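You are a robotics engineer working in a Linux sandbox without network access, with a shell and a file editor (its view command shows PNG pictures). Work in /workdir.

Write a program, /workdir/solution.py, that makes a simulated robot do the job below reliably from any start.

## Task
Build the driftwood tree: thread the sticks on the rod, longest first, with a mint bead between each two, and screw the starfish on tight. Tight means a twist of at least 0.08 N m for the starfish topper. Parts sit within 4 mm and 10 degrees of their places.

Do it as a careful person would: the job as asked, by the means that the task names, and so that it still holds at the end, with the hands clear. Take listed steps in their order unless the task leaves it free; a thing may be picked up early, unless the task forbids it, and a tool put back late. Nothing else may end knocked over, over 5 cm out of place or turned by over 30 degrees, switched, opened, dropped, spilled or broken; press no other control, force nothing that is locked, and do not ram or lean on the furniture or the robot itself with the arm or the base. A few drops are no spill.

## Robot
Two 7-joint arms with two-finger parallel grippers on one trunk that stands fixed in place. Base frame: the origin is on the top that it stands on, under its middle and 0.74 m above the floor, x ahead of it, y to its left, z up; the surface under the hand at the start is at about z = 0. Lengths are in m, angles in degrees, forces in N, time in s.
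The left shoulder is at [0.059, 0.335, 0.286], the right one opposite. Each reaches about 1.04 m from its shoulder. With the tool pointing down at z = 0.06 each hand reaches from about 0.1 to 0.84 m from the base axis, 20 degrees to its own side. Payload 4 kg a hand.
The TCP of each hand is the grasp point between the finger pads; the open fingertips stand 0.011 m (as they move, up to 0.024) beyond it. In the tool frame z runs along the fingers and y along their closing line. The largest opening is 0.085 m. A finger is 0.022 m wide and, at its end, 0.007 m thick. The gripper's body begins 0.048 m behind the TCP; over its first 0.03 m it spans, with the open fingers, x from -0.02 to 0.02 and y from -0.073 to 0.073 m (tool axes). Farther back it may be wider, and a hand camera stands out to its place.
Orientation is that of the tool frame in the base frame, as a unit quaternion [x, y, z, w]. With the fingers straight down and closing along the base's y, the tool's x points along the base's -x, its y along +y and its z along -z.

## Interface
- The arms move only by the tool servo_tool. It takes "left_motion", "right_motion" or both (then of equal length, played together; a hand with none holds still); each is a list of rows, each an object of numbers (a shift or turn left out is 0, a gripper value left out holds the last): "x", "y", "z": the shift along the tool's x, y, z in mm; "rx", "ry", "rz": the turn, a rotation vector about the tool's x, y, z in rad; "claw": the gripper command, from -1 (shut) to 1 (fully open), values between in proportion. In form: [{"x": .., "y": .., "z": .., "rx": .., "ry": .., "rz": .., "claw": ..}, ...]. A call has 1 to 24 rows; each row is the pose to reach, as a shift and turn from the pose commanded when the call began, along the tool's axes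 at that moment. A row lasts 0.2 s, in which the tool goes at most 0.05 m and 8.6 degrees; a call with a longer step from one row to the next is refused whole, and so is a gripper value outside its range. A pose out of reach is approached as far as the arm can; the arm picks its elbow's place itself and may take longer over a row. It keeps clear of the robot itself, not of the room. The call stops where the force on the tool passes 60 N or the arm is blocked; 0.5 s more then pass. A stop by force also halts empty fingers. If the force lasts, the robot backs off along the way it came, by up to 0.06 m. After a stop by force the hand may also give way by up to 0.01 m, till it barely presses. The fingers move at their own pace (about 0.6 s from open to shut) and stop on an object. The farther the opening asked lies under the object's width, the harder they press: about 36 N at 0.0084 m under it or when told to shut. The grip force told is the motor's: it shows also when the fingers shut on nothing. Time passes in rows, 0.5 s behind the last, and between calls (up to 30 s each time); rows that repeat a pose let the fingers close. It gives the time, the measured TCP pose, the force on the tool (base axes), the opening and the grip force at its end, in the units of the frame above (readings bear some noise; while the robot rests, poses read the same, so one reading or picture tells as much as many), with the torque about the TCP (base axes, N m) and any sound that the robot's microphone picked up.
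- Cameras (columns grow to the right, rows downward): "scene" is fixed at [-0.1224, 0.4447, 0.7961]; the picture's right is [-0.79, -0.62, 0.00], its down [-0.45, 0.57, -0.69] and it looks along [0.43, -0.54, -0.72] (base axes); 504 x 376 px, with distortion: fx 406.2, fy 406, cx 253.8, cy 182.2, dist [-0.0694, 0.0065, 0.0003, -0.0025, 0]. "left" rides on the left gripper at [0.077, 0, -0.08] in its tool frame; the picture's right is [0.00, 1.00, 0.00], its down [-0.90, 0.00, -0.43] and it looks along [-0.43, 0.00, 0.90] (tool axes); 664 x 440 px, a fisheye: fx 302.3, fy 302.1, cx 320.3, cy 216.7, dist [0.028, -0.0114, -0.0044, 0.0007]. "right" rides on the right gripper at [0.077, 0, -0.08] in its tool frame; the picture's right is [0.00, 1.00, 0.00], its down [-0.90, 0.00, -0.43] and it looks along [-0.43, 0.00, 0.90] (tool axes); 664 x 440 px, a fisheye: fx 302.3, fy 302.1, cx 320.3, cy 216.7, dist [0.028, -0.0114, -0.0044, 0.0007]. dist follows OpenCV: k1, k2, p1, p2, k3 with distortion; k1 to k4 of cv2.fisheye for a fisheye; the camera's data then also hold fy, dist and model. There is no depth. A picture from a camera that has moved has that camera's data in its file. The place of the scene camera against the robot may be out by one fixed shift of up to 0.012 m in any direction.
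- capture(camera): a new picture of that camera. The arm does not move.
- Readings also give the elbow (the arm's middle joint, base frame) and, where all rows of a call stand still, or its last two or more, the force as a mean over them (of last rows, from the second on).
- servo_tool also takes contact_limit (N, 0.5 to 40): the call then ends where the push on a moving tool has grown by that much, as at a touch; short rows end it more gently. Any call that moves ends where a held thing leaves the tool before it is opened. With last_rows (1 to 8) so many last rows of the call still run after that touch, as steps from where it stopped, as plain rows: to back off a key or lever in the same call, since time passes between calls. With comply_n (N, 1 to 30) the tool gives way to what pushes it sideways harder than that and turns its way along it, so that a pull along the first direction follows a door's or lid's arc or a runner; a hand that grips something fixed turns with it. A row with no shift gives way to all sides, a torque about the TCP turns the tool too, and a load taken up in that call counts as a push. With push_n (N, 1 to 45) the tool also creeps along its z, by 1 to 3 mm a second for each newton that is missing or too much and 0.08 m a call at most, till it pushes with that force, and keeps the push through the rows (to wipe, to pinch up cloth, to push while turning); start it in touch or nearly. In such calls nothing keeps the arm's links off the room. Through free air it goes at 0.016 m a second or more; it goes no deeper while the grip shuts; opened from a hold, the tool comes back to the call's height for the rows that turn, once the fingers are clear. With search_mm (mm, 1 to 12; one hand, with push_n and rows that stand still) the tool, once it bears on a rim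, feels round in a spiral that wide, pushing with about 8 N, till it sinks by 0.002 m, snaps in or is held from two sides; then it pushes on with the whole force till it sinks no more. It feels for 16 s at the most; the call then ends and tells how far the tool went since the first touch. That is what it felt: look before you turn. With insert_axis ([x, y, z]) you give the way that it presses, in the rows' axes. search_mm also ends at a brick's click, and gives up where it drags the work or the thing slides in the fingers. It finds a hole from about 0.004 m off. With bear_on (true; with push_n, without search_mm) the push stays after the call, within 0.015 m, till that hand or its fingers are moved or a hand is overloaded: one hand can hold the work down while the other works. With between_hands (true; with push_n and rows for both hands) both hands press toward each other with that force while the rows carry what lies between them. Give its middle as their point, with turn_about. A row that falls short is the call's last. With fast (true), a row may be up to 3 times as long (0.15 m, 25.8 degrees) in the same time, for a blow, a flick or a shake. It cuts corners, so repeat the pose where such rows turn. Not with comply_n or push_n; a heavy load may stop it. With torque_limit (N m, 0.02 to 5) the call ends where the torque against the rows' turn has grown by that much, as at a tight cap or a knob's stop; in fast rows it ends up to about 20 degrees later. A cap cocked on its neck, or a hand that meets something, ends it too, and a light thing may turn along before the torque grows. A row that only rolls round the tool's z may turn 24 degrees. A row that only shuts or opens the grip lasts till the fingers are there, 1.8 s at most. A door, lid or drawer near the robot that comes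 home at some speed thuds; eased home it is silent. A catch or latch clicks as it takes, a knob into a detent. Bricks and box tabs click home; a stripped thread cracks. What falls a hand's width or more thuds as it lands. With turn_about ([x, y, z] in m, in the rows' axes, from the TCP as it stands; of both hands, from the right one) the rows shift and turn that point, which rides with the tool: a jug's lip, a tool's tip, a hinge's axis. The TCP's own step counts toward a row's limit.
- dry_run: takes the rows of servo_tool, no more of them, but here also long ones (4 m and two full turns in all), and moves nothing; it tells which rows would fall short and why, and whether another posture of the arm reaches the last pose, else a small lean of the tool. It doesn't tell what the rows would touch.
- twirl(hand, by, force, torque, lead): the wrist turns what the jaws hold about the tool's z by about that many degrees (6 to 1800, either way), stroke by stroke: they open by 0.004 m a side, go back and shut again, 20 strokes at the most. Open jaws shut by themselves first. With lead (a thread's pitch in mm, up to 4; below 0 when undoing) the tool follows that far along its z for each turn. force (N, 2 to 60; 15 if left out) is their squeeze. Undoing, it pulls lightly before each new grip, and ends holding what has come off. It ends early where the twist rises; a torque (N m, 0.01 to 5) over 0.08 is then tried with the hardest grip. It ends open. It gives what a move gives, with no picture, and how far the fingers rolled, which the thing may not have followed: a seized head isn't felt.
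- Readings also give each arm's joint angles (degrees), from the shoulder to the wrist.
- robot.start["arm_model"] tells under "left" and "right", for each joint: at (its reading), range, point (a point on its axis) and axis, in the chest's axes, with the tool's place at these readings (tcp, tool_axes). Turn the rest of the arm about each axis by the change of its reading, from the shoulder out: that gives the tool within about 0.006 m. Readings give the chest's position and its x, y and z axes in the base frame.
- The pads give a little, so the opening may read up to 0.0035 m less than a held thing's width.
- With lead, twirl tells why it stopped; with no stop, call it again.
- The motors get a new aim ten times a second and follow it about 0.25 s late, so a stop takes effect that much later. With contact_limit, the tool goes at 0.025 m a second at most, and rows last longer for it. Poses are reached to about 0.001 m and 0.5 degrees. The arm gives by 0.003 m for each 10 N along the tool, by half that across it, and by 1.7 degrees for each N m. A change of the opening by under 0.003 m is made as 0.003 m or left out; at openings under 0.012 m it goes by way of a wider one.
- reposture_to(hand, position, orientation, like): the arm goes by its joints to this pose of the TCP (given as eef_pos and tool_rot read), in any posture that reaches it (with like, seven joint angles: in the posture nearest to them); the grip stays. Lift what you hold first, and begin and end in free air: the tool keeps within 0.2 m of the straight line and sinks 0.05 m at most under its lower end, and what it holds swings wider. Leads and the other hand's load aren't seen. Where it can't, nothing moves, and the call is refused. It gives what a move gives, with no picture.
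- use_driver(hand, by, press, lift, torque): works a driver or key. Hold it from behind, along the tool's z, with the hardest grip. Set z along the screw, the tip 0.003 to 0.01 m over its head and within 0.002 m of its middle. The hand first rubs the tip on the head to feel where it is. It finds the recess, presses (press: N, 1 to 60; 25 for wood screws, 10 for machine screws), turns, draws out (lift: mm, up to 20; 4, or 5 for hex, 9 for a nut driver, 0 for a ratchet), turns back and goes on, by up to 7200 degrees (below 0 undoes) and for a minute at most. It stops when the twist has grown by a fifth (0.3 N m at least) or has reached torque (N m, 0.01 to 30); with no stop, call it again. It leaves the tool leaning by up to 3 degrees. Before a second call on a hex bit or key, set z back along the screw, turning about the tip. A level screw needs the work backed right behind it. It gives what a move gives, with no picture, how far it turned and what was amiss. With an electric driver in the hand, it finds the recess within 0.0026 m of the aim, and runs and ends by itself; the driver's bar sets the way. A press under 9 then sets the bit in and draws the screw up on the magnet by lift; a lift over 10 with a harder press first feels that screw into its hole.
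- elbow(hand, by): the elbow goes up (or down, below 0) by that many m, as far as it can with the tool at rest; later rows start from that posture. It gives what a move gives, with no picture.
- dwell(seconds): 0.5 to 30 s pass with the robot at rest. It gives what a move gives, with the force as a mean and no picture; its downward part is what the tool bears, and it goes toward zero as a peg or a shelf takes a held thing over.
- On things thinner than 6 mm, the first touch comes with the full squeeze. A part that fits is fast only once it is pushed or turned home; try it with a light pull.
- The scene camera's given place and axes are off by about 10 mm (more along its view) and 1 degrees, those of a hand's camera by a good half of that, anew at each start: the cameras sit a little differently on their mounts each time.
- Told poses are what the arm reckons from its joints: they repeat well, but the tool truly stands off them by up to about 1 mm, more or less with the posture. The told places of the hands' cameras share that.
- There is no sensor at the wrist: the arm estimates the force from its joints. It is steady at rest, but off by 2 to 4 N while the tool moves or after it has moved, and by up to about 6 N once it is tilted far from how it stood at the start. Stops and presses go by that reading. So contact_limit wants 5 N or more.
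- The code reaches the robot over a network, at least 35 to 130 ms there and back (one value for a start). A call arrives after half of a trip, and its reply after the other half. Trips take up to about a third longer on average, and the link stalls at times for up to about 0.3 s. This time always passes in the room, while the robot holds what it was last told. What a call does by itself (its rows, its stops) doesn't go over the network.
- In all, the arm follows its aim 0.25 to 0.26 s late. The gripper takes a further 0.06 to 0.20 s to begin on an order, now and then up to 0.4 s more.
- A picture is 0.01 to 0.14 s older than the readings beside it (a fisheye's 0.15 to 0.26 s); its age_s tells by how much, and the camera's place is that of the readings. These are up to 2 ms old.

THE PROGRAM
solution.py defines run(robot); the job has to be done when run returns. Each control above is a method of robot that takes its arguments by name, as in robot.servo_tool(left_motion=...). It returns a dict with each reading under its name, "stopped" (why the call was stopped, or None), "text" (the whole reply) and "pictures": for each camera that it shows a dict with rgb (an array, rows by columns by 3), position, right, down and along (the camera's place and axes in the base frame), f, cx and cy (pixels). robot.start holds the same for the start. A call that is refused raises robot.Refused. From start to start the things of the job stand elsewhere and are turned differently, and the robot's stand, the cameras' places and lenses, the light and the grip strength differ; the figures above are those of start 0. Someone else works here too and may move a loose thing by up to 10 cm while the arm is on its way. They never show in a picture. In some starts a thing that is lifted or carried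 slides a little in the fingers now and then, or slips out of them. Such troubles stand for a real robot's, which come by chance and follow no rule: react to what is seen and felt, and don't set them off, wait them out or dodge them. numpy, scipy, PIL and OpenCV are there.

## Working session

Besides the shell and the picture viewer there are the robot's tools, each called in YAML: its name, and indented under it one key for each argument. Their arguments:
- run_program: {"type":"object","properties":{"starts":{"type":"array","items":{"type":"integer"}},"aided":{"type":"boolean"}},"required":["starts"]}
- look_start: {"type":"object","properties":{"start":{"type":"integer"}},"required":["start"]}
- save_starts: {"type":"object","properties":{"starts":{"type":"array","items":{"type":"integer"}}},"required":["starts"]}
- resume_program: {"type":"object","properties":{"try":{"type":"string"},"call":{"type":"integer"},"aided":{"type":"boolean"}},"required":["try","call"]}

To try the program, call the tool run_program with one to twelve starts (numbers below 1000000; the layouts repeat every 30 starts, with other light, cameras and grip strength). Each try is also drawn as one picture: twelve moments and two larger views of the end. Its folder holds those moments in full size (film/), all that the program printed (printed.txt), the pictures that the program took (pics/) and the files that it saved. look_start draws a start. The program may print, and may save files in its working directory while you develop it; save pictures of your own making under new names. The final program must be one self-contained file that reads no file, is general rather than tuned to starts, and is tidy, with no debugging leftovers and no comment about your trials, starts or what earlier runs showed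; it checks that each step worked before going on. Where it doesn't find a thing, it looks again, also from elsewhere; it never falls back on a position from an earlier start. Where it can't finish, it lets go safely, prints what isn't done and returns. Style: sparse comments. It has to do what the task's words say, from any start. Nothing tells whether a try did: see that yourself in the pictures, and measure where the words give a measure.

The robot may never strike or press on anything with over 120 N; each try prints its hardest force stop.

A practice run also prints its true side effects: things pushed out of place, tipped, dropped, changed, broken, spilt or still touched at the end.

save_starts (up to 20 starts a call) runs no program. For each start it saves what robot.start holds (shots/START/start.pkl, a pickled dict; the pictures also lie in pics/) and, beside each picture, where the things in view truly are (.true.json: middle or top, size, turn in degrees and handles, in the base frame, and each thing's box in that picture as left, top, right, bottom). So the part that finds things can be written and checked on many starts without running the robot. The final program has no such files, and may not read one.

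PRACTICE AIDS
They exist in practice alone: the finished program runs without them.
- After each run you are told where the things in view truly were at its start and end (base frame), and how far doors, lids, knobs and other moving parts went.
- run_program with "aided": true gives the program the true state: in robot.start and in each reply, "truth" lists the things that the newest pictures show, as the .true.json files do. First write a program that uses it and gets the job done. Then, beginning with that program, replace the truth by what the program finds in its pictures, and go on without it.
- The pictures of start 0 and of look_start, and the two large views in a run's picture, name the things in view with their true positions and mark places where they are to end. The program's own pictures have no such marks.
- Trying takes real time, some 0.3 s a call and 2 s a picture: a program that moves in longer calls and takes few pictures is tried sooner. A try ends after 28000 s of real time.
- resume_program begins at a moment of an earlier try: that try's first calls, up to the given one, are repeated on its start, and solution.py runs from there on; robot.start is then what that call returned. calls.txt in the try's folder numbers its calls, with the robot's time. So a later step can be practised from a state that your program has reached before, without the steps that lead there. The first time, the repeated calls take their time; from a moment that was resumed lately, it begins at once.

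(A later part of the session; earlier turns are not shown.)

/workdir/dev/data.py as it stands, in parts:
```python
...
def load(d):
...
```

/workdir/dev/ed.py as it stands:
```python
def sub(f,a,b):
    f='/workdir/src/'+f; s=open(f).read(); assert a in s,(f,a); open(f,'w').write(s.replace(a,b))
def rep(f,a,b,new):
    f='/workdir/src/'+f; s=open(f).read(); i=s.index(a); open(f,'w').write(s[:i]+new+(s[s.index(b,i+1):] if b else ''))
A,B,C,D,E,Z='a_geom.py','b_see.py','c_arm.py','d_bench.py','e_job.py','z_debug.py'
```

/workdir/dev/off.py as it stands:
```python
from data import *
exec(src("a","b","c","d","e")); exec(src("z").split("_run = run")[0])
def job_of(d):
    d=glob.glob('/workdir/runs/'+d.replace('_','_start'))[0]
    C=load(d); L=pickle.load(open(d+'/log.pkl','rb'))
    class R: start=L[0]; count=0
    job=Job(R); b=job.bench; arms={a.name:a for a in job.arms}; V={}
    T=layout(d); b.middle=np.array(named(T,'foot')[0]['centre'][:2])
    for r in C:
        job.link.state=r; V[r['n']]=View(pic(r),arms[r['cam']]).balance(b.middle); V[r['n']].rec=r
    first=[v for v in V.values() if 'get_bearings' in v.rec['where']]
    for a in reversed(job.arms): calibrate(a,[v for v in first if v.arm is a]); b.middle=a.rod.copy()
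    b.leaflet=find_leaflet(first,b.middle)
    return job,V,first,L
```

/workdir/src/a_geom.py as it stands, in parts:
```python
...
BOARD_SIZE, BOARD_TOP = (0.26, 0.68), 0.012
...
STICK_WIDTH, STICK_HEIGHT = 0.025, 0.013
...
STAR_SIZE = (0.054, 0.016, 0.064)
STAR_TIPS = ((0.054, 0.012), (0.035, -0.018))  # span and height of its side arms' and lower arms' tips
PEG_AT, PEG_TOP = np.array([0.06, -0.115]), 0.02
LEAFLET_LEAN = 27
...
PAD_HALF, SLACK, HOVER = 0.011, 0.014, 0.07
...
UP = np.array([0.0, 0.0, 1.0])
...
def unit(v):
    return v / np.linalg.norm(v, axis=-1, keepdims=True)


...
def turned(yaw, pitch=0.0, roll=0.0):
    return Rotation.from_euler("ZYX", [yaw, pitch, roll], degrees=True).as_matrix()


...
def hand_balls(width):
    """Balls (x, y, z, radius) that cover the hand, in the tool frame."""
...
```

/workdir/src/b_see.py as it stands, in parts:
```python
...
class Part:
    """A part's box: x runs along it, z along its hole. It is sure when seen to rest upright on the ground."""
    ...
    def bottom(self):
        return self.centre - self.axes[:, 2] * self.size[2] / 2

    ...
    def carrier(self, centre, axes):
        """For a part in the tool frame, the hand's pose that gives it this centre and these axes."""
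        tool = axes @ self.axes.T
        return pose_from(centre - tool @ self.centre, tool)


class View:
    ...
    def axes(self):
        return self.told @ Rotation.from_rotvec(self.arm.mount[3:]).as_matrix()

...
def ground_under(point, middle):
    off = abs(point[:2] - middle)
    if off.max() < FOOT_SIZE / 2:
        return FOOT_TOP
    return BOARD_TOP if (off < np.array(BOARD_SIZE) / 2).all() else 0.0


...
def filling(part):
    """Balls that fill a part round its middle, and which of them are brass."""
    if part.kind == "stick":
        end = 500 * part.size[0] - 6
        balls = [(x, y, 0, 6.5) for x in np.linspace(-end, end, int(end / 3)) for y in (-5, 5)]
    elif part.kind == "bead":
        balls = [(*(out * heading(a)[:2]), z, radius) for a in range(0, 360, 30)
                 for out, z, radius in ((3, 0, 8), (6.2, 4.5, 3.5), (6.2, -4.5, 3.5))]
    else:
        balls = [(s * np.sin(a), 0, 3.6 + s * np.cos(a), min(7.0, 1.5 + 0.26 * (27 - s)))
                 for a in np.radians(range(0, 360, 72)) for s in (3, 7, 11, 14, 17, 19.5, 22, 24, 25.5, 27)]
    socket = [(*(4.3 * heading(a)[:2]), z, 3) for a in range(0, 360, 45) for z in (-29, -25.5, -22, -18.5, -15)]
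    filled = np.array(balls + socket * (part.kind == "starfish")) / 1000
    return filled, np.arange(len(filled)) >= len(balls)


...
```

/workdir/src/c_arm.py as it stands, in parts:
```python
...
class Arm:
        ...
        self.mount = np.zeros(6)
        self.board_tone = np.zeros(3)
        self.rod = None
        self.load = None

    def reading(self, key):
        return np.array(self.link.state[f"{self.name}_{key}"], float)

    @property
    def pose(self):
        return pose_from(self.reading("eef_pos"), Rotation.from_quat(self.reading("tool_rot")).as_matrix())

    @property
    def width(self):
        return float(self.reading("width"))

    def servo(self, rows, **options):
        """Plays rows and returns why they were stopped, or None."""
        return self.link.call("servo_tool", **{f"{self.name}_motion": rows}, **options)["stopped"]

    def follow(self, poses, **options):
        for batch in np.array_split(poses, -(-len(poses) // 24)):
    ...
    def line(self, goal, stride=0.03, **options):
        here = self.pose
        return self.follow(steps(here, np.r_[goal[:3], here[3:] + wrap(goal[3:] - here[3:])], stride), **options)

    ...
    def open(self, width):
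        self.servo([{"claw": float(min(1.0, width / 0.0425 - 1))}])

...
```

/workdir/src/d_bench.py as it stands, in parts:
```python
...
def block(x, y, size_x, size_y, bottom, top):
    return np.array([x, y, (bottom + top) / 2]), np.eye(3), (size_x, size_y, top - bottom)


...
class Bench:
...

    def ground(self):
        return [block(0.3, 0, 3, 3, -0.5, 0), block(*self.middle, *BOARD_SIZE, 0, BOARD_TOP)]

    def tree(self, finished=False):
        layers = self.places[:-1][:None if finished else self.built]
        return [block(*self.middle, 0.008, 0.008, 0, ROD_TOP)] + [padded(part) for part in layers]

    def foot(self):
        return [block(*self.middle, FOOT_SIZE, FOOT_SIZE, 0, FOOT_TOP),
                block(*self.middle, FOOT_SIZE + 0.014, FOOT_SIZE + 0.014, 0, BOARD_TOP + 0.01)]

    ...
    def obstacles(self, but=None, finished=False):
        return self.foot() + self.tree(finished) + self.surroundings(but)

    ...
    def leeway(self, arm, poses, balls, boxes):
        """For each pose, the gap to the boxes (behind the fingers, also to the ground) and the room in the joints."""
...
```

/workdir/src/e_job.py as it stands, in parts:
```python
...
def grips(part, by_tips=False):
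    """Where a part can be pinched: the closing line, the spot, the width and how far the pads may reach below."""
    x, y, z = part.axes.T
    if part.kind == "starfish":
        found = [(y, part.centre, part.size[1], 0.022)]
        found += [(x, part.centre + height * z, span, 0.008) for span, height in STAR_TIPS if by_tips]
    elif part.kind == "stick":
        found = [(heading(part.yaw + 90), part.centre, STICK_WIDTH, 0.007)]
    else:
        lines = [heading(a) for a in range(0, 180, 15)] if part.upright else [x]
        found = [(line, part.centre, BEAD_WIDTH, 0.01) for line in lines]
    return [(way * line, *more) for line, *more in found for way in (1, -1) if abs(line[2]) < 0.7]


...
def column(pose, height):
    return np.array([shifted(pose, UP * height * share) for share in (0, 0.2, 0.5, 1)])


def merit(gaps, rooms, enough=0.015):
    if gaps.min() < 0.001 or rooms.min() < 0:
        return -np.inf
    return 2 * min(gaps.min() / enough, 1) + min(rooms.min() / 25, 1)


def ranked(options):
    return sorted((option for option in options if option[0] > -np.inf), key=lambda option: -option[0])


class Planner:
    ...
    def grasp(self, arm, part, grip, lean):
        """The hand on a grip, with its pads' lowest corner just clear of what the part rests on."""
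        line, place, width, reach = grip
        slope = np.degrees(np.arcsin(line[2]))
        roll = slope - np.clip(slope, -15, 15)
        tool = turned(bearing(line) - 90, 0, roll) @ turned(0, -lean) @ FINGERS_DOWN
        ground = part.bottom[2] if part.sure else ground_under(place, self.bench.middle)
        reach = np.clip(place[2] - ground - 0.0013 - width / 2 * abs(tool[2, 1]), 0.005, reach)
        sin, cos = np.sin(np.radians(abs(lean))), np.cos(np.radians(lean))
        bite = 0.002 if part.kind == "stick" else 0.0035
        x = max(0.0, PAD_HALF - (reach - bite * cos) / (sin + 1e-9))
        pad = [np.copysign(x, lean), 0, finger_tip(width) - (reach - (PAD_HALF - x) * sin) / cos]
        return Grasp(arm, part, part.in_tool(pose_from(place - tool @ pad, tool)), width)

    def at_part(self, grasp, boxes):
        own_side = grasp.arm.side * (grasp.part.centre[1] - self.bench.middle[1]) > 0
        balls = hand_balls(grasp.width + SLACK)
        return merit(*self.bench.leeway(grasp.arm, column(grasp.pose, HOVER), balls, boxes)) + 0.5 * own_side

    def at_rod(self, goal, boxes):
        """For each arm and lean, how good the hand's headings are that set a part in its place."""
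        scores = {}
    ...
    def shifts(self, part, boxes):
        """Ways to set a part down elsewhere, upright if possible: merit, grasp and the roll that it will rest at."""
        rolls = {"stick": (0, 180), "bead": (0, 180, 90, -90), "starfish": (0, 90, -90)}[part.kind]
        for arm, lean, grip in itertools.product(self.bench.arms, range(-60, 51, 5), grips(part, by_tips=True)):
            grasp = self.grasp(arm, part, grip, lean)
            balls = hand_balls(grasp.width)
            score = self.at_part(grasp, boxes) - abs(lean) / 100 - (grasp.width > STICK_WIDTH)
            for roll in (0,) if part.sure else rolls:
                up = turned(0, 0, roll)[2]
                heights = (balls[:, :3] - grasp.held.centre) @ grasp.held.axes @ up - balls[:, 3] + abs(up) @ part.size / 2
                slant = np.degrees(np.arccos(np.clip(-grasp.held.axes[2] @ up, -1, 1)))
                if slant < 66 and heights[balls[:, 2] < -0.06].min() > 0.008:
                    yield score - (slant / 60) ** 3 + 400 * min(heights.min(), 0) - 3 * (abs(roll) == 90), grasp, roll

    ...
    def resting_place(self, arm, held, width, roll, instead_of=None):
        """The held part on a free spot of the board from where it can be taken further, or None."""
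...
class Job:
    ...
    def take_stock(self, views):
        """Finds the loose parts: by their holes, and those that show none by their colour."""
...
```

```bash
cd /workdir; for r in 008 009 010; do echo "=== $r"; grep -n -B3 -A12 "torque_limit\|twirl" runs/${r}_start5/solution.py | tail -32; tail -32 runs/${r}_start5/printed.txt | cut -c1-220; done
```

```text
=== 008
77-    for k in range(14):
78-        T=[]
79-        for j in range(6):
80:            o=g.servo('right',[dict(rz=np.radians(10*i)) for i in range(1,4)],push_n=4,torque_limit=0.45)
81-            T.append(o['right_torque'][2])
82-            if extra(o): print(j,extra(o))
83-            if o['stopped']: break
84-        print(k,T,o['right_eef_pos'],o['right_wrist_force'],o['right_width'],o['right_joint angles'][6]); star(g,'t%d'%k)
85-        if o['stopped']: break
86-        o=g.servo('right',[dict(claw=0.9)]*2); a=o['right_torque'][2]
87-        o=g.servo('right',[dict(rz=-np.radians(20*i)) for i in range(1,10)]); b=o['right_torque'][2]
88-        o=g.servo('right',[dict(claw=-1)]*2); print('   open/back/shut',a,b,o['right_torque'][2])
89-    o=robot.dwell(seconds=1); print(o['right_torque'])
90-    o=g.servo('right',[dict(claw=0.9)]*2); print(o['right_torque']); star(g,'end')
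0 [0.1, -0.2, -0.1, -0.01, 0.04, -0.1] [0.2682, 0.0298, 0.2447] [1.6, 0.0, 4.1] 0.016 -82.7
   TRUE [([0.268, 0.03, 0.247], 152.0, 0, [0.215, 0.279]), ([0.268, 0.03, 0.115], -90.0, 0, [0.012, 0.218])]
   open/back/shut -0.1 -0.22 -0.23
1 [-0.09, -0.06, -0.07, -0.1, -0.17, 0.08] [0.268, 0.0295, 0.2422] [0.5, 0.3, 2.0] 0.016 -104.6
   TRUE [([0.268, 0.03, 0.246], -27.0, 0, [0.214, 0.278]), ([0.268, 0.03, 0.115], -90.0, 0, [0.012, 0.218])]
   open/back/shut 0.16 -0.18 -0.02
2 [-0.1, -0.11, -0.02, -0.22, -0.11, 0.04] [0.2683, 0.0296, 0.2402] [0.4, -0.4, 5.2] 0.016 -105.1
   TRUE [([0.268, 0.03, 0.246], 154.0, 0, [0.214, 0.278]), ([0.268, 0.03, 0.115], -90.0, 0, [0.012, 0.218])]
   open/back/shut 0.02 0.02 -0.14
3 [-0.12, -0.27, -0.1, -0.07, 0.01, -0.18] [0.2681, 0.0295, 0.2387] [2.1, 0.7, 3.2] 0.016 -108.2
   TRUE [([0.268, 0.03, 0.245], -24.0, 0, [0.213, 0.277]), ([0.268, 0.03, 0.115], -90.0, 0, [0.012, 0.218])]
   open/back/shut -0.19 -0.19 -0.14
4 [-0.16, -0.03, -0.03, -0.01, 0.0, 0.04] [0.2682, 0.0295, 0.2358] [0.5, -1.0, 1.7] 0.0155 -108.2
   TRUE [([0.268, 0.03, 0.245], 159.0, 0, [0.213, 0.277]), ([0.268, 0.03, 0.115], -90.0, 0, [0.012, 0.218])]
   open/back/shut -0.25 -0.12 -0.21
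5 [-0.18, -0.18, 0.07, -0.05, -0.12, -0.17] [0.2683, 0.0291, 0.2335] [1.0, 2.1, 2.1] 0.0155 -107.9
   TRUE [([0.268, 0.03, 0.244], -16.0, 0, [0.212, 0.276]), ([0.268, 0.03, 0.115], -90.0, 0, [0.012, 0.218])]
   open/back/shut -0.1 -0.03 -0.11
6 [0.08, 0.01, 0.01, -0.12, -0.13, -0.09] [0.268, 0.0295, 0.2316] [1.8, -1.2, 2.4] 0.0155 -106.6
   TRUE [([0.268, 0.03, 0.244], 168.0, 0, [0.212, 0.276]), ([0.268, 0.03, 0.115], -90.0, 0, [0.012, 0.218])]
   open/back/shut -0.29 -0.2 -0.2
7 [-0.11, -0.14, -0.14, -0.14, -0.22, 0.01] [0.2682, 0.0295, 0.2292] [1.9, 0.3, 2.7] 0.0155 -109.7
   TRUE [([0.268, 0.03, 0.243], -12.0, 0, [0.211, 0.275]), ([0.268, 0.03, 0.115], -90.0, 0, [0.012, 0.218])]
   open/back/shut -0.02 -0.15 -0.19
0 ['stopped in row 3 (right hand): the torque grew by the amount asked; the commanded pose is now the measured one']
8 [0.25] [0.2675, 0.03, 0.2277] [0.1, 0.4, -0.1] 0.0155 18.4
   TRUE [([0.268, 0.03, 0.243], -30.0, 0, [0.211, 0.275]), ([0.268, 0.03, 0.115], -90.0, 0, [0.012, 0.218])]
[0.38, -0.11, 0.19]
[0.34, -0.05, -0.07]
   TRUE [([0.268, 0.03, 0.243], -30.0, 0, [0.211, 0.275]), ([0.268, 0.03, 0.115], -90.0, 0, [0.012, 0.218])]
=== 009
82-        for st in (3,12):
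83-            r=[]
84-            for k in range(3):
85:                o=g.servo('right',[dict(rz=np.radians(st*i)) for i in range(1,13)],torque_limit=lim); r.append(o['stopped'][11:17] if o['stopped'] else None)
86-                p,R=g.pose('right'); w=Rot.from_matrix(R.T@down(10)).as_rotvec()[2]
87-                g.servo('right',[dict(rz=w*i/8) for i in range(1,9)])
88-            print(lim,st,r)
89-    g.move('right',[0.268,0.03,0.253],down(10))
90-    g.move('right',[0.268,0.03,0.243],down(10),step=0.0008,contact_limit=5); star(g,'on')
91-    print(tq(g))
92-    for k in range(12):
93:        o=g.servo('right',[dict(rz=np.radians(7.5*i),z=0.5*i/24) for i in range(1,25)],torque_limit=0.25)
94-        print(k,extra(o),o['right_eef_pos'],o['right_wrist_force'],o['right_width'],o['right_joint angles'][6]); star(g,'t%d'%k)
95-        if o['stopped']: break
96-        o=g.servo('right',[dict(claw=0.9)]*2)
97-        o=g.servo('right',[dict(rz=-np.radians(20*i)) for i in range(1,10)])
98-        o=g.servo('right',[dict(claw=-1)]*2)
99-    print(tq(g))
100-    for k in range(8):
101-        o=g.servo('right',[dict(rz=np.radians(1*i)) for i in range(1,4)]); print(extra(o),tq(g,6),o['right_width']); star(g,'x')
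102-    o=g.servo('right',[dict(claw=0.9)]*2); print(tq(g)); star(g,'end')
0.2 12 [None, 'row 2 ', None]
move right [0.268 0.03  0.253] err mm [0.6 0.1 0.4] deg [ 0.24 -0.09 -0.13] None t 142.2 F [0.0, 0.4, 0.1] w 0.016 J [14.2, 54.1, -97.6, 94.2, 53.7, 93.5, 77.9] []
move right [0.268 0.03  0.243] err mm [ 0.  -0.1  3. ] deg [ 0.11  0.01 -0.02] stopped in row 11 (right hand): the force on the tool changed by as much as was asked; the commanded pose now lies on the row's line, as far 
   TRUE [([0.268, 0.03, 0.247], 11.0, 0), ([0.268, 0.03, 0.115], -90.0, 0)]
(np.float64(-0.082), np.float64(0.009))
0 [] [0.2685, 0.0301, 0.2457] [-0.3, 0.4, 0.6] 0.016 -71.2
   TRUE [([0.268, 0.03, 0.247], -169.0, 0), ([0.268, 0.03, 0.115], -90.0, 0)]
1 [] [0.2681, 0.03, 0.2452] [-0.9, 0.6, 0.5] 0.016 -72.4
   TRUE [([0.268, 0.03, 0.246], 11.0, 0), ([0.268, 0.03, 0.115], -90.0, 0)]
2 [] [0.2683, 0.0299, 0.2448] [1.2, 0.3, 0.3] 0.016 -73.9
   TRUE [([0.268, 0.03, 0.246], -169.0, 0), ([0.268, 0.03, 0.115], -90.0, 0)]
3 ['stopped in row 3 (right hand): the torque grew by the amount asked; th'] [0.2678, 0.0298, 0.2449] [-0.3, 1.0, 0.2] 0.016 68.5
   TRUE [([0.268, 0.03, 0.246], -177.0, 0), ([0.268, 0.03, 0.115], -90.0, 0)]
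(np.float64(-0.166), np.float64(0.008))
[] (np.float64(-0.202), np.float64(0.007)) 0.016
   TRUE [([0.268, 0.03, 0.246], -180.0, 0), ([0.268, 0.03, 0.115], -90.0, 0)]
[] (np.float64(-0.148), np.float64(0.004)) 0.016
   TRUE [([0.268, 0.03, 0.246], 177.0, 0), ([0.268, 0.03, 0.115], -90.0, 0)]
[] (np.float64(-0.042), np.float64(0.007)) 0.016
   TRUE [([0.268, 0.03, 0.246], 174.0, 0), ([0.268, 0.03, 0.115], -90.0, 0)]
[] (np.float64(-0.103), np.float64(0.009)) 0.016
   TRUE [([0.268, 0.03, 0.246], 171.0, 0), ([0.268, 0.03, 0.115], -90.0, 0)]
[] (np.float64(-0.087), np.float64(0.007)) 0.016
   TRUE [([0.268, 0.03, 0.246], 168.0, 0), ([0.268, 0.03, 0.115], -90.0, 0)]
[] (np.float64(-0.065), np.float64(0.005)) 0.016
   TRUE [([0.268, 0.03, 0.246], 165.0, 0), ([0.268, 0.03, 0.115], -90.0, 0)]
[] (np.float64(-0.045), np.float64(0.005)) 0.016
   TRUE [([0.268, 0.03, 0.246], 162.0, 0), ([0.268, 0.03, 0.115], -90.0, 0)]
[] (np.float64(0.007), np.float64(0.011)) 0.016
   TRUE [([0.268, 0.03, 0.246], 159.0, 0), ([0.268, 0.03, 0.115], -90.0, 0)]
(np.float64(0.003), np.float64(0.01))
   TRUE [([0.268, 0.03, 0.246], 159.0, 0), ([0.268, 0.03, 0.115], -90.0, 0)]
=== 010
79-    g = Rig(robot)
80-    o=g.servo('right',[dict(claw=-1)]*2)
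81-    for k in range(16):
82:        o=g.servo('right',[dict(rz=np.radians(7.5*i),z=0.5*i/24) for i in range(1,25)],torque_limit=0.33)
83-        print(k,extra(o),o['right_eef_pos'][2],o['right_joint angles'][6])
84-        a=tq(g); g.servo('right',[dict(claw=0.9)]*2); b=tq(g); print('  twist',round(a-b,3))
85-        if a-b>0.08: break
86-        if g.last['right_joint angles'][6]<-10: o=g.servo('right',[dict(rz=-np.radians(20*i)) for i in range(1,10)])
87-        o=g.servo('right',[dict(claw=-1)]*2)
88-    star(g,'x')
89-    o=g.servo('right',[dict(claw=-1)]*2)
90-    for k in range(14):
91-        o=g.servo('right',[dict(rz=np.radians((0.4 if k<6 else 1.5)*i)) for i in range(1,4)]); print(extra(o),tq(g),o['right_width'],end=''); star(g,'x')
92-    o=g.servo('right',[dict(claw=0.9)]*2); print(tq(g)); star(g,'end')
0 [] 0.2441 -100.7
  twist -0.02
1 [] 0.2438 -102.1
  twist -0.03
2 [] 0.2435 -103.5
  twist -0.03
3 [] 0.2425 -105.0
  twist -0.025
4 ['stopped in row 10 (right hand): the torque grew by the amount asked; t'] 0.2428 -9.6
  twist -0.005
5 ['stopped in row 16 (right hand): the torque grew by the amount asked; t'] 0.2425 -94.0
  twist 0.39
   TRUE [(0.243, 10.0, 0), (0.115, -91.0, 0)]
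[] 0.46 0.0164   TRUE [(0.243, 10.0, 0), (0.115, -91.0, 0)]
[] 0.67 0.0168   TRUE [(0.243, 10.0, 0), (0.115, -91.0, 0)]
[] 0.705 0.0172   TRUE [(0.243, 10.0, 0), (0.115, -91.0, 0)]
[] 0.71 0.0176   TRUE [(0.243, 10.0, 0), (0.115, -91.0, 0)]
[] 0.68 0.0183   TRUE [(0.243, 10.0, 0), (0.115, -91.0, 0)]
[] 0.64 0.0192   TRUE [(0.243, 10.0, 0), (0.115, -91.0, 0)]
[] 0.7 0.0211   TRUE [(0.243, 10.0, 0), (0.115, -91.0, 0)]
[] 0.875 0.0237   TRUE [(0.243, 10.0, 0), (0.115, -91.0, 0)]
[] 0.92 0.0256   TRUE [(0.243, 10.0, 0), (0.115, -91.0, 0)]
[] 1.195 0.028   TRUE [(0.243, 10.0, 0), (0.115, -91.0, 0)]
[] 1.39 0.0308   TRUE [(0.243, 10.0, 0), (0.115, -91.0, 0)]
[] 1.53 0.034   TRUE [(0.243, 10.0, 0), (0.115, -91.0, 0)]
[] 2.015 0.0368   TRUE [(0.243, 10.0, 0), (0.115, -91.0, 0)]
[] 2.38 0.04   TRUE [(0.243, 10.0, 0), (0.115, -91.0, 0)]
0.0
   TRUE [(0.243, 10.0, 0), (0.115, -91.0, 0)]
```

```bash
cd /workdir; cat dev/crop.py; python3 dev/crop.py 4 130 1.2 317 290 019_63:330,335,336,338 019_61:332,337,338,343; ls runs/010_start5/pics | wc -l; ls runs/010_start5/pics | tail -4
```

```text
import sys; sys.path.insert(0,'/workdir/dev')
from data import *
# usage: crop.py cols half scale cx cy run:n ...
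cols,half,scale,cx,cy=int(sys.argv[1]),int(sys.argv[2]),float(sys.argv[3]),int(sys.argv[4]),int(sys.argv[5])
ims=[]; cache={}
for a in sys.argv[6:]:
    d,ns=a.split(':'); d=glob.glob('/workdir/runs/'+d.replace('_','_start'))[0]
    C=cache.setdefault(d,None) or load(d); cache[d]=C
    for n in ns.split(','):
        r=[c for c in C if c['n']==int(n)][0]; im=pic(r)['rgb']
        if half: im=im[max(0,cy-half):cy+half,max(0,cx-half):cx+half]
        im=cv2.resize(im,None,fx=scale,fy=scale,interpolation=cv2.INTER_CUBIC if scale>1 else cv2.INTER_AREA)
        cv2.putText(im,a.split(':')[0]+'#'+n,(4,14),0,0.5,(255,0,0),1); ims.append(im)
mont(ims,cols)
32
326_left.json
326_left.png
330_left.json
330_left.pngTraceback (most recent call last):
  File "/workdir/dev/crop.py", line 10, in <module>
    r=[c for c in C if c['n']==int(n)][0]; im=pic(r)['rgb']
      ~~~~~~~~~~~~~~~~~~~~~~~~~~~~~~~~^^^
IndexError: list index out of range
```

View /workdir/view/a.png

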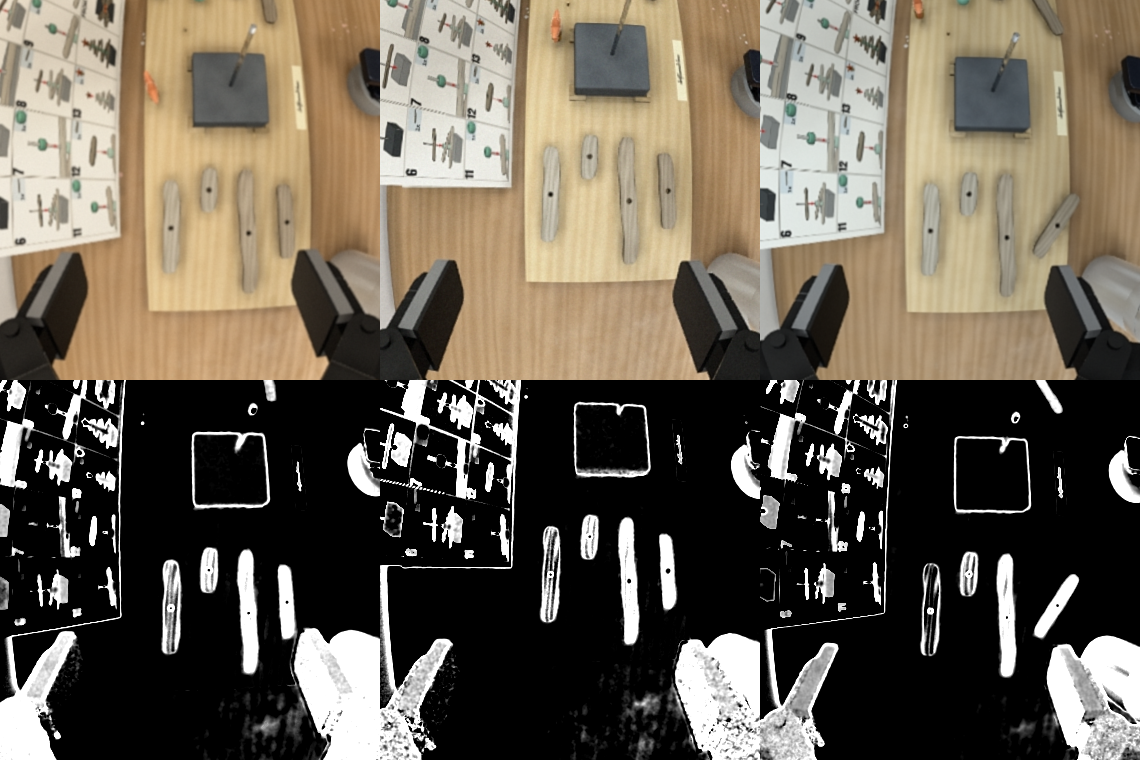

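```bash
cd /workdir; python3 dev/lg.py runs/019_start80 40 50 star | cut -c1-260; python3 - <<'EOF'
import sys; sys.path.insert(0,'/workdir/dev')
from data import *
print([(c['n'],c['cam'][0]) for c in load('/workdir/runs/019_start80')][:34])
EOF
```

```text
40 captu make_handy/inspect/survey T[0.48, -0.122, 0.025] 79.0 53
41 servo make_handy/pick/open r t96.3 n1 [ 475.5 -143.5  135.8] [150  -5   0] w49.2 F[0.8, -1.3, -0.1]  T[0.48, -0.122, 0.025] 79.0 53
42 servo pick/travel/follow r t100.3 n17 [ 464.4 -132.4  165.6] [-109   15    0] w49.2 F[0.1, 0.7, -0.6]  T[0.48, -0.122, 0.025] 79.0 53
43 servo pick/travel/follow r t104.4 n17 [ 454.3 -121.6  104.1] [-9 35 -1] w49.2 F[1.5, 0.2, 0.7]  T[0.48, -0.122, 0.025] 79.0 53
44 captu make_handy/pick/find_again T[0.48, -0.122, 0.025] 79.0 53
45 servo <genexpr>/line/follow r t107.8 n7 [ 454.4 -121.    52.8] [-9 35 -1] w49.2 F[0.7, -0.3, 0.1]  T[0.48, -0.122, 0.025] 79.0 53
46 servo <genexpr>/line/follow r t109.2 n4 [ 453.9 -121.6   37.5] [-9 35 -1] w49.2 F[-0.8, -0.2, -0.4]  T[0.48, -0.122, 0.025] 79.0 53
47 servo <genexpr>/line/follow r t110.5 n4 [ 453.9 -121.4   33.1] [-9 35 -1] w49.2 F[0.3, 0.2, -0.5]  T[0.48, -0.122, 0.025] 79.0 53
48 servo make_handy/pick/shut r t111.9 n2 [ 453.8 -121.    34.2] [-9 35 -1] w24.1 F[-1.2, -0.7, 3.5]  T[0.484, -0.121, 0.023] 69.0 59
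49 servo pick/line/follow r t113.2 n5 [ 454.1 -121.5   78.1] [-9 35 -1] w0.0 F[1.0, -0.4, 0.7] stopped in row 4 (right hand): the held thing left the tool; the commanded pose is now the  T[0.477, -0.111, 0.008] -31.0 91
50 servo park/travel/follow r t117.0 n15 [ 379.1 -419.6  260.4] [-90   0   0] w0.0 F[0.8, -0.1, -0.9]  T[0.477, -0.111, 0.008] -31.0 91
[(5, 'l'), (7, 'r'), (10, 'r'), (12, 'r'), (14, 'r'), (16, 'r'), (20, 'l'), (22, 'l'), (24, 'l'), (26, 'l'), (31, 'r'), (34, 'r'), (37, 'r'), (40, 'r'), (44, 'r'), (53, 'l'), (56, 'l'), (59, 'l'), (63, 'r'), (66, 'r'), (69, 'r'), (72, 'r'), (75, 'r'), (78, 'r'), (81, 'r'), (85, 'l'), (88, 'l'), (91, 'l'), (95, 'r'), (98, 'r'), (101, 'r'), (104, 'r'), (107, 'r'), (110, 'r')]
```

```bash
cd /workdir; python3 dev/crop.py 3 0 0.75 0 0 019_80:31,34,37,40,44,72; python3 dev/lg.py runs/019_start78 39 53 star | cut -c1-260
```

```text
39 servo park/travel/follow l t90.8 n13 [379.7 480.2 260.3] [90  0  0] w85.0 F[0.8, -1.4, 0.2]  T[0.427, 0.076, 0.027] -100.0 55
40 repos pick/clear_for/park l t97.6 n0 [379.6 480.4 260.5] [90  0  0] w85.0 F[0.1, -1.5, 0.7]  T[0.427, 0.076, 0.027] -100.0 55
41 servo make_handy/pick/open r t98.8 n1 [ 379.9 -420.8  258.7] [-90   0   0] w49.1 F[0.6, 0.3, 1.2]  T[0.427, 0.076, 0.027] -100.0 55
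42 servo pick/travel/follow r t103.2 n19 [404.1  77.7 105.6] [-10  25   0] w49.1 F[1.1, -0.7, 2.5]  T[0.427, 0.076, 0.027] -100.0 55
43 captu make_handy/pick/find_again T[0.427, 0.076, 0.027] -100.0 55
44 servo <genexpr>/line/follow r t106.4 n7 [404.4  77.   56.4] [-10  25   0] w49.1 F[1.8, -0.6, 1.8]  T[0.427, 0.076, 0.027] -100.0 55
45 servo <genexpr>/line/follow r t107.8 n4 [404.2  76.9  40. ] [-10  25   0] w49.1 F[1.2, 0.2, 3.3]  T[0.427, 0.076, 0.027] -100.0 55
46 servo <genexpr>/line/follow r t109.1 n4 [404.6  76.6  35.8] [-10  25   0] w49.1 F[1.7, -0.3, 2.6]  T[0.427, 0.076, 0.027] -100.0 55
47 servo make_handy/pick/shut r t110.3 n2 [404.7  77.2  37.9] [-10  25   0] w14.0 F[1.0, 0.6, 5.5]  T[0.433, 0.072, 0.025] -173.0 56
48 servo pick/line/follow r t111.8 n5 [404.5  77.2 103.3] [-10  25   0] w8.6 F[1.5, 0.8, 0.1]  T[0.435, 0.07, 0.087] 162.0 55
49 servo put_down/travel/follow r t124.1 n22 [388.3 -29.5 105.7] [-149    7    6] w8.6 F[0.2, -1.3, 1.0]  T[0.369, -0.044, 0.081] 36.0 73
50 servo put_down/travel/follow r t128.9 n21 [ 372.8 -124.6  108.2] [84 -8 12] w8.6 F[-0.4, -0.2, 0.4]  T[0.371, -0.107, 0.078] -23.0 89
51 servo <genexpr>/line/follow r t131.8 n12 [ 373.4 -126.3   61.2] [84 -8 12] w8.6 F[-0.4, -1.6, 2.5] stopped in row 12 (right hand): the force on the tool changed by as much as was asked; the  T[0.372, -0.106, 0.034] -72.0 72
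52 servo put_down/let_go/open r t132.8 n1 [ 373.4 -126.4   61. ] [84 -8 12] w22.2 F[-0.1, -1.5, 1.3]  T[0.384, -0.11, 0.02] -32.0 91
53 servo put_down/line/follow r t134.1 n4 [ 372.9 -124.8  108.9] [84 -8 11] w22.2 F[0.7, -1.5, 0.0]  T[0.384, -0.11, 0.02] -32.0 91
```

View /workdir/view/a.png

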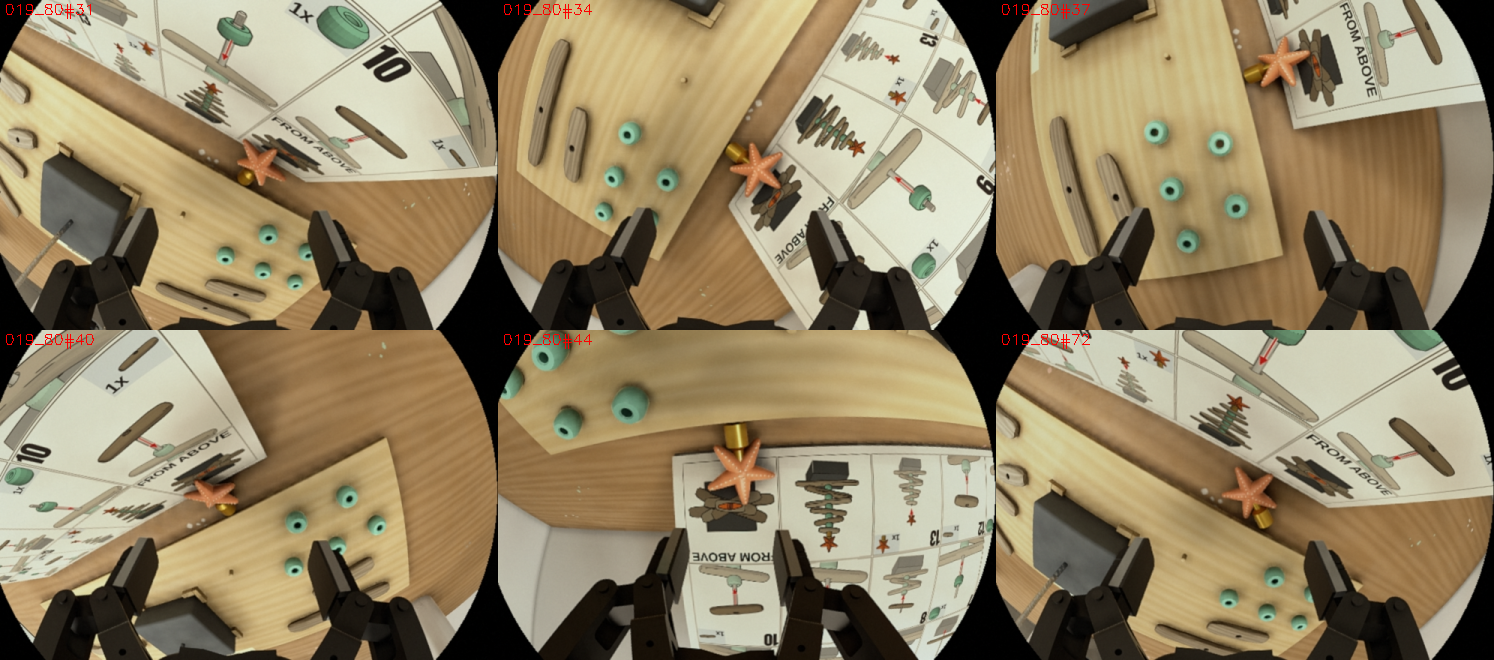

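```bash
cd /workdir/dev; cat > e1.py <<'EOF'
from ed import *
sub(A,'''STAR_TIPS = ((0.054, 0.012), (0.035, -0.018))  # span and height of its side arms' and lower arms' tips
''','''STAR_HUB = np.array([0, 0, 0.0036])
STAR_ARMS = np.array([[np.sin(a), 0, np.cos(a)] for a in np.radians(range(0, 360, 72))])
STAR_TIPS = STAR_HUB + 0.027 * STAR_ARMS
''')
sub(B,'''        balls = [(s * np.sin(a), 0, 3.6 + s * np.cos(a), min(7.0, 1.5 + 0.26 * (27 - s)))
                 for a in np.radians(range(0, 360, 72)) for s in (3, 7, 11, 14, 17, 19.5, 22, 24, 25.5, 27)]''',
'''        balls = [(*(1000 * STAR_HUB + s * arm), min(7.0, 1.5 + 0.26 * (27 - s)))
                 for arm in STAR_ARMS for s in (3, 7, 11, 14, 17, 19.5, 22, 24, 25.5, 27)]''')
sub(B,'''    @property
    def balls(self):''','''    @property
    def tips(self):
        return self.centre + STAR_TIPS @ self.axes.T if self.kind == "starfish" else []

    @property
    def balls(self):''')
sub(E,'''        found += [(x, part.centre + height * z, span, 0.008) for span, height in STAR_TIPS if by_tips]
''','''        found += [(unit(a - b), (a + b) / 2, np.linalg.norm(a - b) + 0.003, 0.009)
                  for a, b in itertools.combinations(part.tips, 2) if by_tips]
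''')
sub(E,"    x, y, z = part.axes.T\n","    x, y, _ = part.axes.T\n")
sub(E,'''        ground = part.bottom[2] if part.sure else''','''        place = place - UP * width / 2 * (abs(line[2]) - abs(tool[2, 1]))
        ground = part.bottom[2] if part.sure else''')
sub(E,'''        balls = hand_balls(grasp.width + SLACK)
        return merit(''','''        balls = hand_balls(grasp.width + SLACK)
        boxes = boxes + [(tip, np.eye(3), [0.003] * 3) for tip in grasp.part.tips]
        if ground_under(grasp.part.centre, self.bench.middle) < BOARD_TOP:
            boxes.append(self.bench.board())
        return merit(''')
sub(E," - abs(lean) / 100 - (grasp.width > STICK_WIDTH)"," - (abs(lean) + 2 * abs(grasp.pose[5])) / 100")
sub(D,'''    def ground(self):
        return [block(0.3, 0, 3, 3, -0.5, 0), block(*self.middle, *BOARD_SIZE, 0, BOARD_TOP)]''','''    def board(self):
        return block(*self.middle, *BOARD_SIZE, 0, BOARD_TOP)

    def ground(self):
        return [block(0.3, 0, 3, 3, -0.5, 0), self.board()]''')
EOF
python3 e1.py; cat > t10.py <<'EOF'
from off import *
np.set_printoptions(suppress=True,linewidth=200)
for d,poses in (('019_78',[((427.6,75.3,27.6),(80,14,57)),((426,74.6,27.5),(74,22,54)),((384.2,-110,19.2),(148,-10,94))]),('019_80',[((478.9,-123.2,25.1),(80,16,58)),((475.4,-111.7,8.5),(149,9,95))])):
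    job,V,first,L=job_of(d); b=job.bench; P=job.planner
    job.take_stock(first)
    print(b.leaflet[0]-b.leaflet[1]@[0.02,0,0.15])
    p=[p for p in b.loose if p.kind=='starfish'][0]
    for c,e in poses:
        p.centre=np.array(c)/1000; p.axes=turned(*e); print(c,e,np.round(p.tips*1000))
        t=time.time(); o=ranked(P.shifts(p,b.obstacles(p))); print(len(o),time.time()-t)
        for sc,g,roll in o[:8]:
            q=P.resting_place(g.arm,g.held,g.width,roll,p)
            print(round(sc,2),g.arm.name,np.round(g.pose[3:]),round(g.width,3),roll,q and (np.round((q.centre[:2]-b.middle)*1000),np.round(g.held.carrier(q.centre,q.axes)[3:])))
EOF
python3 t10.py
```

```text
  fit starfish [426.   74.7  27.5] [74. 22. 54.] False misfit 0.22
  #0 stock bea22(38,-238) bea22(93,-208) bea22(38,-183) bea22(93,-269) bea22(38,-293) sta54(156,44,T56) sti65(33,150) sti90(-12,-224) sti115(-84,200) sti140(80,196) sti165(-80,-214) sti190(-24,214)
[0.43 0.03 0.  ]
(427.6, 75.3, 27.6) (80, 14, 57) [[454.  75.  44.]
 [442. 100.  28.]
 [415.  91.  14.]
 [409.  60.  22.]
 [433.  51.  40.]]
0 1.2978081703186035
(426, 74.6, 27.5) (74, 22, 54) [[452.  74.  44.]
 [443.  97.  24.]
 [415.  89.  12.]
 [407.  61.  24.]
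 [429.  52.  44.]]
0 1.2990283966064453
(384.2, -110, 19.2) (148, -10, 94) [[ 400.  -84.   17.]
 [ 369.  -86.   23.]
 [ 361. -117.   23.]
 [ 388. -134.   18.]
 [ 412. -113.   14.]]
315 1.2875139713287354
1.01 right [-85.  45.   0.] 0.035 0 (array([ 100., -140.]), array([157., -38.,  48.]))
0.87 right [-85.  40.   0.] 0.035 0 (array([ 100., -140.]), array([147., -42.,  51.]))
0.71 right [-85.  35.   0.] 0.035 0 (array([ 100., -160.]), array([152., -45.,  55.]))
0.62 right [-85.  50.   0.] 0.035 0 (array([ 100., -140.]), array([152., -35.,  45.]))
0.51 left [-85.  45.   0.] 0.035 0 (array([ 100., -140.]), array([142., -38.,  48.]))
0.37 left [-85.  40.   0.] 0.035 0 None
0.21 left [-85.  35.   0.] 0.035 0 None
0.17 left [-85.  50.   0.] 0.035 0 (array([ 100., -140.]), array([137., -35.,  45.]))
  fit starfish [ 479.4 -122.4   22. ] [ 89. -10.  72.] False misfit 0.32
  #0 stock bea22(39,-185) bea22(39,-240) bea22(94,-210) bea22(39,-295) bea22(94,-270) sta54(162,-152,T71) sti65(30,135) sti90(-20,-235) sti115(-101,190) sti140(90,204) sti165(-79,-215) sti190(-24,214)
[0.49 0.02 0.  ]
(478.9, -123.2, 25.1) (80, 16, 58) [[ 505. -123.   41.]
 [ 493.  -99.   24.]
 [ 466. -108.   11.]
 [ 461. -138.   20.]
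 [ 485. -148.   38.]]
0 1.235239028930664
(475.4, -111.7, 8.5) (149, 9, 95) [[ 491.  -86.    6.]
 [ 460.  -89.    3.]
 [ 452. -119.    8.]
 [ 479. -135.   13.]
 [ 503. -115.   11.]]
0 1.2337672710418701
```

```bash
cd /workdir/dev; cat > mkc.py <<'EOF'
from off import *
out={}
for d in ('019_78','019_80'):
    job,V,first,L=job_of(d); b=job.bench; job.take_stock(first)
    out[d]=(b.middle,b.leaflet,[(p.kind,p.centre,p.axes,p.size,p.sure) for p in b.loose],L[0])
pickle.dump(out,open('bench.pkl','wb'))
EOF
python3 mkc.py >/dev/null; cat > t10.py <<'EOF'
from off import *
np.set_printoptions(suppress=True,linewidth=200)
BB=pickle.load(open('bench.pkl','rb'))
def bj(d):
    m,lf,loose,st=BB[d]
    class R: start=st; count=0
    job=Job(R); b=job.bench; b.middle=m; b.leaflet=lf; b.loose=[Part(*p) for p in loose]
    for a in job.arms: a.rod=m.copy()
    return job
CASES=(('019_78',[((427.6,75.3,27.6),(80,14,57)),((426,74.6,27.5),(74,22,54)),((384.2,-110,19.2),(148,-10,94))]),('019_80',[((478.9,-123.2,25.1),(80,16,58)),((475.4,-111.7,8.5),(149,9,95))]))
if __name__=='__main__':
  for d,poses in CASES:
    job=bj(d); b=job.bench; P=job.planner
    p=[p for p in b.loose if p.kind=='starfish'][0]
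    for c,e in poses:
        p.centre=np.array(c)/1000; p.axes=turned(*e); print(c,e)
        t=time.time(); o=ranked(P.shifts(p,b.obstacles(p))); print(len(o),time.time()-t)
        for sc,g,roll in o[:6]:
            q=P.resting_place(g.arm,g.held,g.width,roll,p)
            print(round(sc,2),g.arm.name,np.round(g.pose[3:]),round(g.width,3),roll,q and (np.round((q.centre[:2]-b.middle)*1000),np.round(g.held.carrier(q.centre,q.axes)[3:])))
EOF
cat > t11.py <<'EOF'
from t10 import *
for d,k in (('019_78',0),('019_80',0),('019_80',1)):
    job=bj(d); b=job.bench; P=job.planner
    print(d,(b.leaflet[0]-b.leaflet[1]@[0.02,0,0.15])*1000,b.middle*1000+[130,0])
    p=[p for p in b.loose if p.kind=='starfish'][0]
    c,e=dict(CASES)[d][k]; p.centre=np.array(c)/1000; p.axes=turned(*e)
    for grip in grips(p,True):
        if k==0 and (abs(grip[0]@p.axes[:,0])<0.99 or grip[2]>0.04): continue
        if k==1 and abs(grip[0][1])<0.8: continue
        for lean in (-20,0,20,35):
            g=P.grasp(job.arms[1],p,grip,lean); col=column(g.pose,HOVER); balls=hand_balls(g.width+SLACK)
            f=lambda boxes: round(1000*b.leeway(g.arm,col,balls,boxes)[0].min(),1)
            print(round(g.width,3),np.round(grip[1]*1000),np.round(g.pose[3:]),'leaf',f([b.leaflet]),'board',f([b.board()]),'tips',f([(t,np.eye(3),[.003]*3) for t in p.tips]),'tree',f(b.foot()+b.tree()),'room',b.leeway(g.arm,col,balls,[])[1].min().round())
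EOF
python3 t11.py
```

```text
019_78 [432.59  27.38   0.  ] [398.99  29.88]
0.035 [412.  76.  18.] [-10. -20.   0.] leaf -27.4 board 0.4 tips 4.8 tree 64.8 room -4.0
0.035 [412.  76.  18.] [-10.  -0.   0.] leaf 7.3 board -3.6 tips 6.8 tree 51.3 room 14.0
0.035 [412.  76.  18.] [-10.  20.  -0.] leaf 10.5 board -3.1 tips 6.8 tree 18.2 room 28.0
0.035 [412.  76.  18.] [-10.  35.  -0.] leaf 13.8 board -3.0 tips 6.9 tree -5.7 room 19.0
0.035 [412.  76.  18.] [170. -20.   0.] leaf 10.5 board -3.1 tips 6.8 tree 36.6 room 28.0
0.035 [412.  76.  18.] [170.  -0.   0.] leaf -19.4 board -3.6 tips 6.8 tree 62.0 room 39.0
0.035 [412.  76.  18.] [170.  20.   0.] leaf -42.1 board 0.4 tips 4.8 tree 64.8 room 33.0
0.035 [412.  76.  18.] [170.  35.   0.] leaf -59.0 board 4.5 tips 0.1 tree 44.8 room 19.0
019_80 [486.63  25.     0.  ] [447.23  30.  ]
0.035 [ 463. -123.   16.] [-10. -20.  -1.] leaf -26.3 board 0.4 tips 5.1 tree 67.4 room -21.0
0.035 [ 463. -123.   16.] [-10.  -0.  -1.] leaf 8.7 board -0.8 tips 7.0 tree 60.4 room -6.0
0.035 [ 463. -123.   16.] [-10.  20.  -1.] leaf 11.8 board -0.8 tips 6.9 tree 57.0 room 14.0
0.035 [ 463. -123.   16.] [-9. 35. -1.] leaf 15.1 board -1.7 tips 6.8 tree 30.2 room 34.0
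0.035 [ 463. -123.   16.] [170. -20.   1.] leaf 11.8 board -0.8 tips 6.9 tree 57.0 room 14.0
0.035 [ 463. -123.   16.] [170.  -0.   1.] leaf -18.4 board -0.8 tips 7.0 tree 60.4 room 48.0
0.035 [ 463. -123.   16.] [170.  20.   1.] leaf -41.2 board 0.4 tips 5.1 tree 67.4 room 44.0
0.035 [ 463. -123.   16.] [169.  35.   1.] leaf -58.3 board 4.2 tips 0.4 tree 42.2 room 24.0
019_80 [486.63  25.     0.  ] [447.23  30.  ]
0.054 [ 485. -111.    9.] [-14. -20.   0.] leaf -41.6 board 13.5 tips 6.6 tree 65.1 room -18.0
0.054 [ 485. -111.    9.] [-14.  -0.   0.] leaf -14.5 board 16.3 tips 6.5 tree 60.8 room -4.0
0.054 [ 485. -111.    9.] [-14.  20.  -0.] leaf -15.2 board 18.3 tips 6.9 tree 42.4 room 18.0
0.054 [ 485. -111.    9.] [-14.  35.   0.] leaf -12.4 board 14.6 tips 6.9 tree 25.4 room 40.0
0.054 [ 485. -111.    9.] [166. -20.   0.] leaf -15.2 board 18.3 tips 6.9 tree 53.6 room 18.0
0.054 [ 485. -111.    9.] [166.  -0.   0.] leaf -39.3 board 16.3 tips 6.5 tree 60.8 room 51.0
0.054 [ 485. -111.    9.] [166.  20.   0.] leaf -47.8 board 13.5 tips 6.6 tree 65.1 room 43.0
0.054 [ 485. -111.    9.] [166.  35.   0.] leaf -65.2 board 15.5 tips 6.5 tree 38.3 room 24.0
0.035 [ 497. -100.    9.] [ 22. -20.  -0.] leaf -42.3 board 24.0 tips 6.7 tree 67.7 room -41.0
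0.035 [ 497. -100.    9.] [22. -0.  0.] leaf -25.6 board 26.2 tips 6.3 tree 66.7 room -40.0
0.035 [ 497. -100.    9.] [22. 20.  0.] leaf -24.9 board 27.7 tips 6.4 tree 57.6 room -30.0
0.035 [ 497. -100.    9.] [22. 35.  0.] leaf -22.5 board 23.7 tips 6.3 tree 28.7 room -16.0
0.035 [ 497. -100.    9.] [-158.  -20.   -0.] leaf -24.9 board 27.7 tips 6.4 tree 57.6 room -14.0
0.035 [ 497. -100.    9.] [-158.   -0.    0.] leaf -39.9 board 26.2 tips 6.3 tree 66.7 room 56.0
0.035 [ 497. -100.    9.] [-158.   20.    0.] leaf -46.1 board 24.0 tips 6.7 tree 67.7 room 34.0
0.035 [ 497. -100.    9.] [-158.   35.   -0.] leaf -66.4 board 25.2 tips 6.6 tree 40.7 room 10.0
0.035 [ 456. -104.    6.] [-14. -20.   0.] leaf -16.3 board -6.6 tips 6.4 tree 57.7 room -18.0
0.035 [ 456. -104.    6.] [-14.  -0.   0.] leaf 12.3 board -7.7 tips 6.4 tree 55.1 room -1.0
0.035 [ 456. -104.    6.] [-14.  20.  -0.] leaf 10.7 board -6.1 tips 6.6 tree 37.3 room 17.0
0.035 [ 456. -104.    6.] [-14.  35.   0.] leaf 13.3 board -6.4 tips 6.5 tree 18.3 room 37.0
0.035 [ 456. -104.    6.] [166. -20.   0.] leaf 10.7 board -6.1 tips 6.6 tree 53.4 room 17.0
0.035 [ 456. -104.    6.] [166.  -0.   0.] leaf -13.0 board -7.7 tips 6.4 tree 55.1 room 46.0
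0.035 [ 456. -104.    6.] [166.  20.   0.] leaf -39.1 board -6.6 tips 6.4 tree 57.7 room 47.0
0.035 [ 456. -104.    6.] [166.  35.   0.] leaf -46.3 board -6.5 tips 6.3 tree 38.3 room 28.0
0.054 [ 470. -112.    8.] [ 22. -20.   0.] leaf -25.4 board -4.9 tips 6.7 tree 57.8 room -41.0
0.054 [ 470. -112.    8.] [22. -0.  0.] leaf -6.2 board -5.0 tips 6.5 tree 53.0 room -39.0
0.054 [ 470. -112.    8.] [22. 20. -0.] leaf -6.7 board -2.9 tips 6.7 tree 50.6 room -24.0
0.054 [ 470. -112.    8.] [22. 35. -0.] leaf -3.9 board -4.5 tips 6.6 tree 23.9 room -16.0
0.054 [ 470. -112.    8.] [-158.  -20.    0.] leaf -6.7 board -2.9 tips 6.7 tree 50.6 room -15.0
0.054 [ 470. -112.    8.] [-158.   -0.    0.] leaf -23.9 board -5.0 tips 6.5 tree 53.0 room 47.0
0.054 [ 470. -112.    8.] [-158.   20.    0.] leaf -42.5 board -4.9 tips 6.7 tree 57.8 room 40.0
0.054 [ 470. -112.    8.] [-158.   35.    0.] leaf -51.4 board -1.3 tips 7.0 tree 35.9 room 17.0
```

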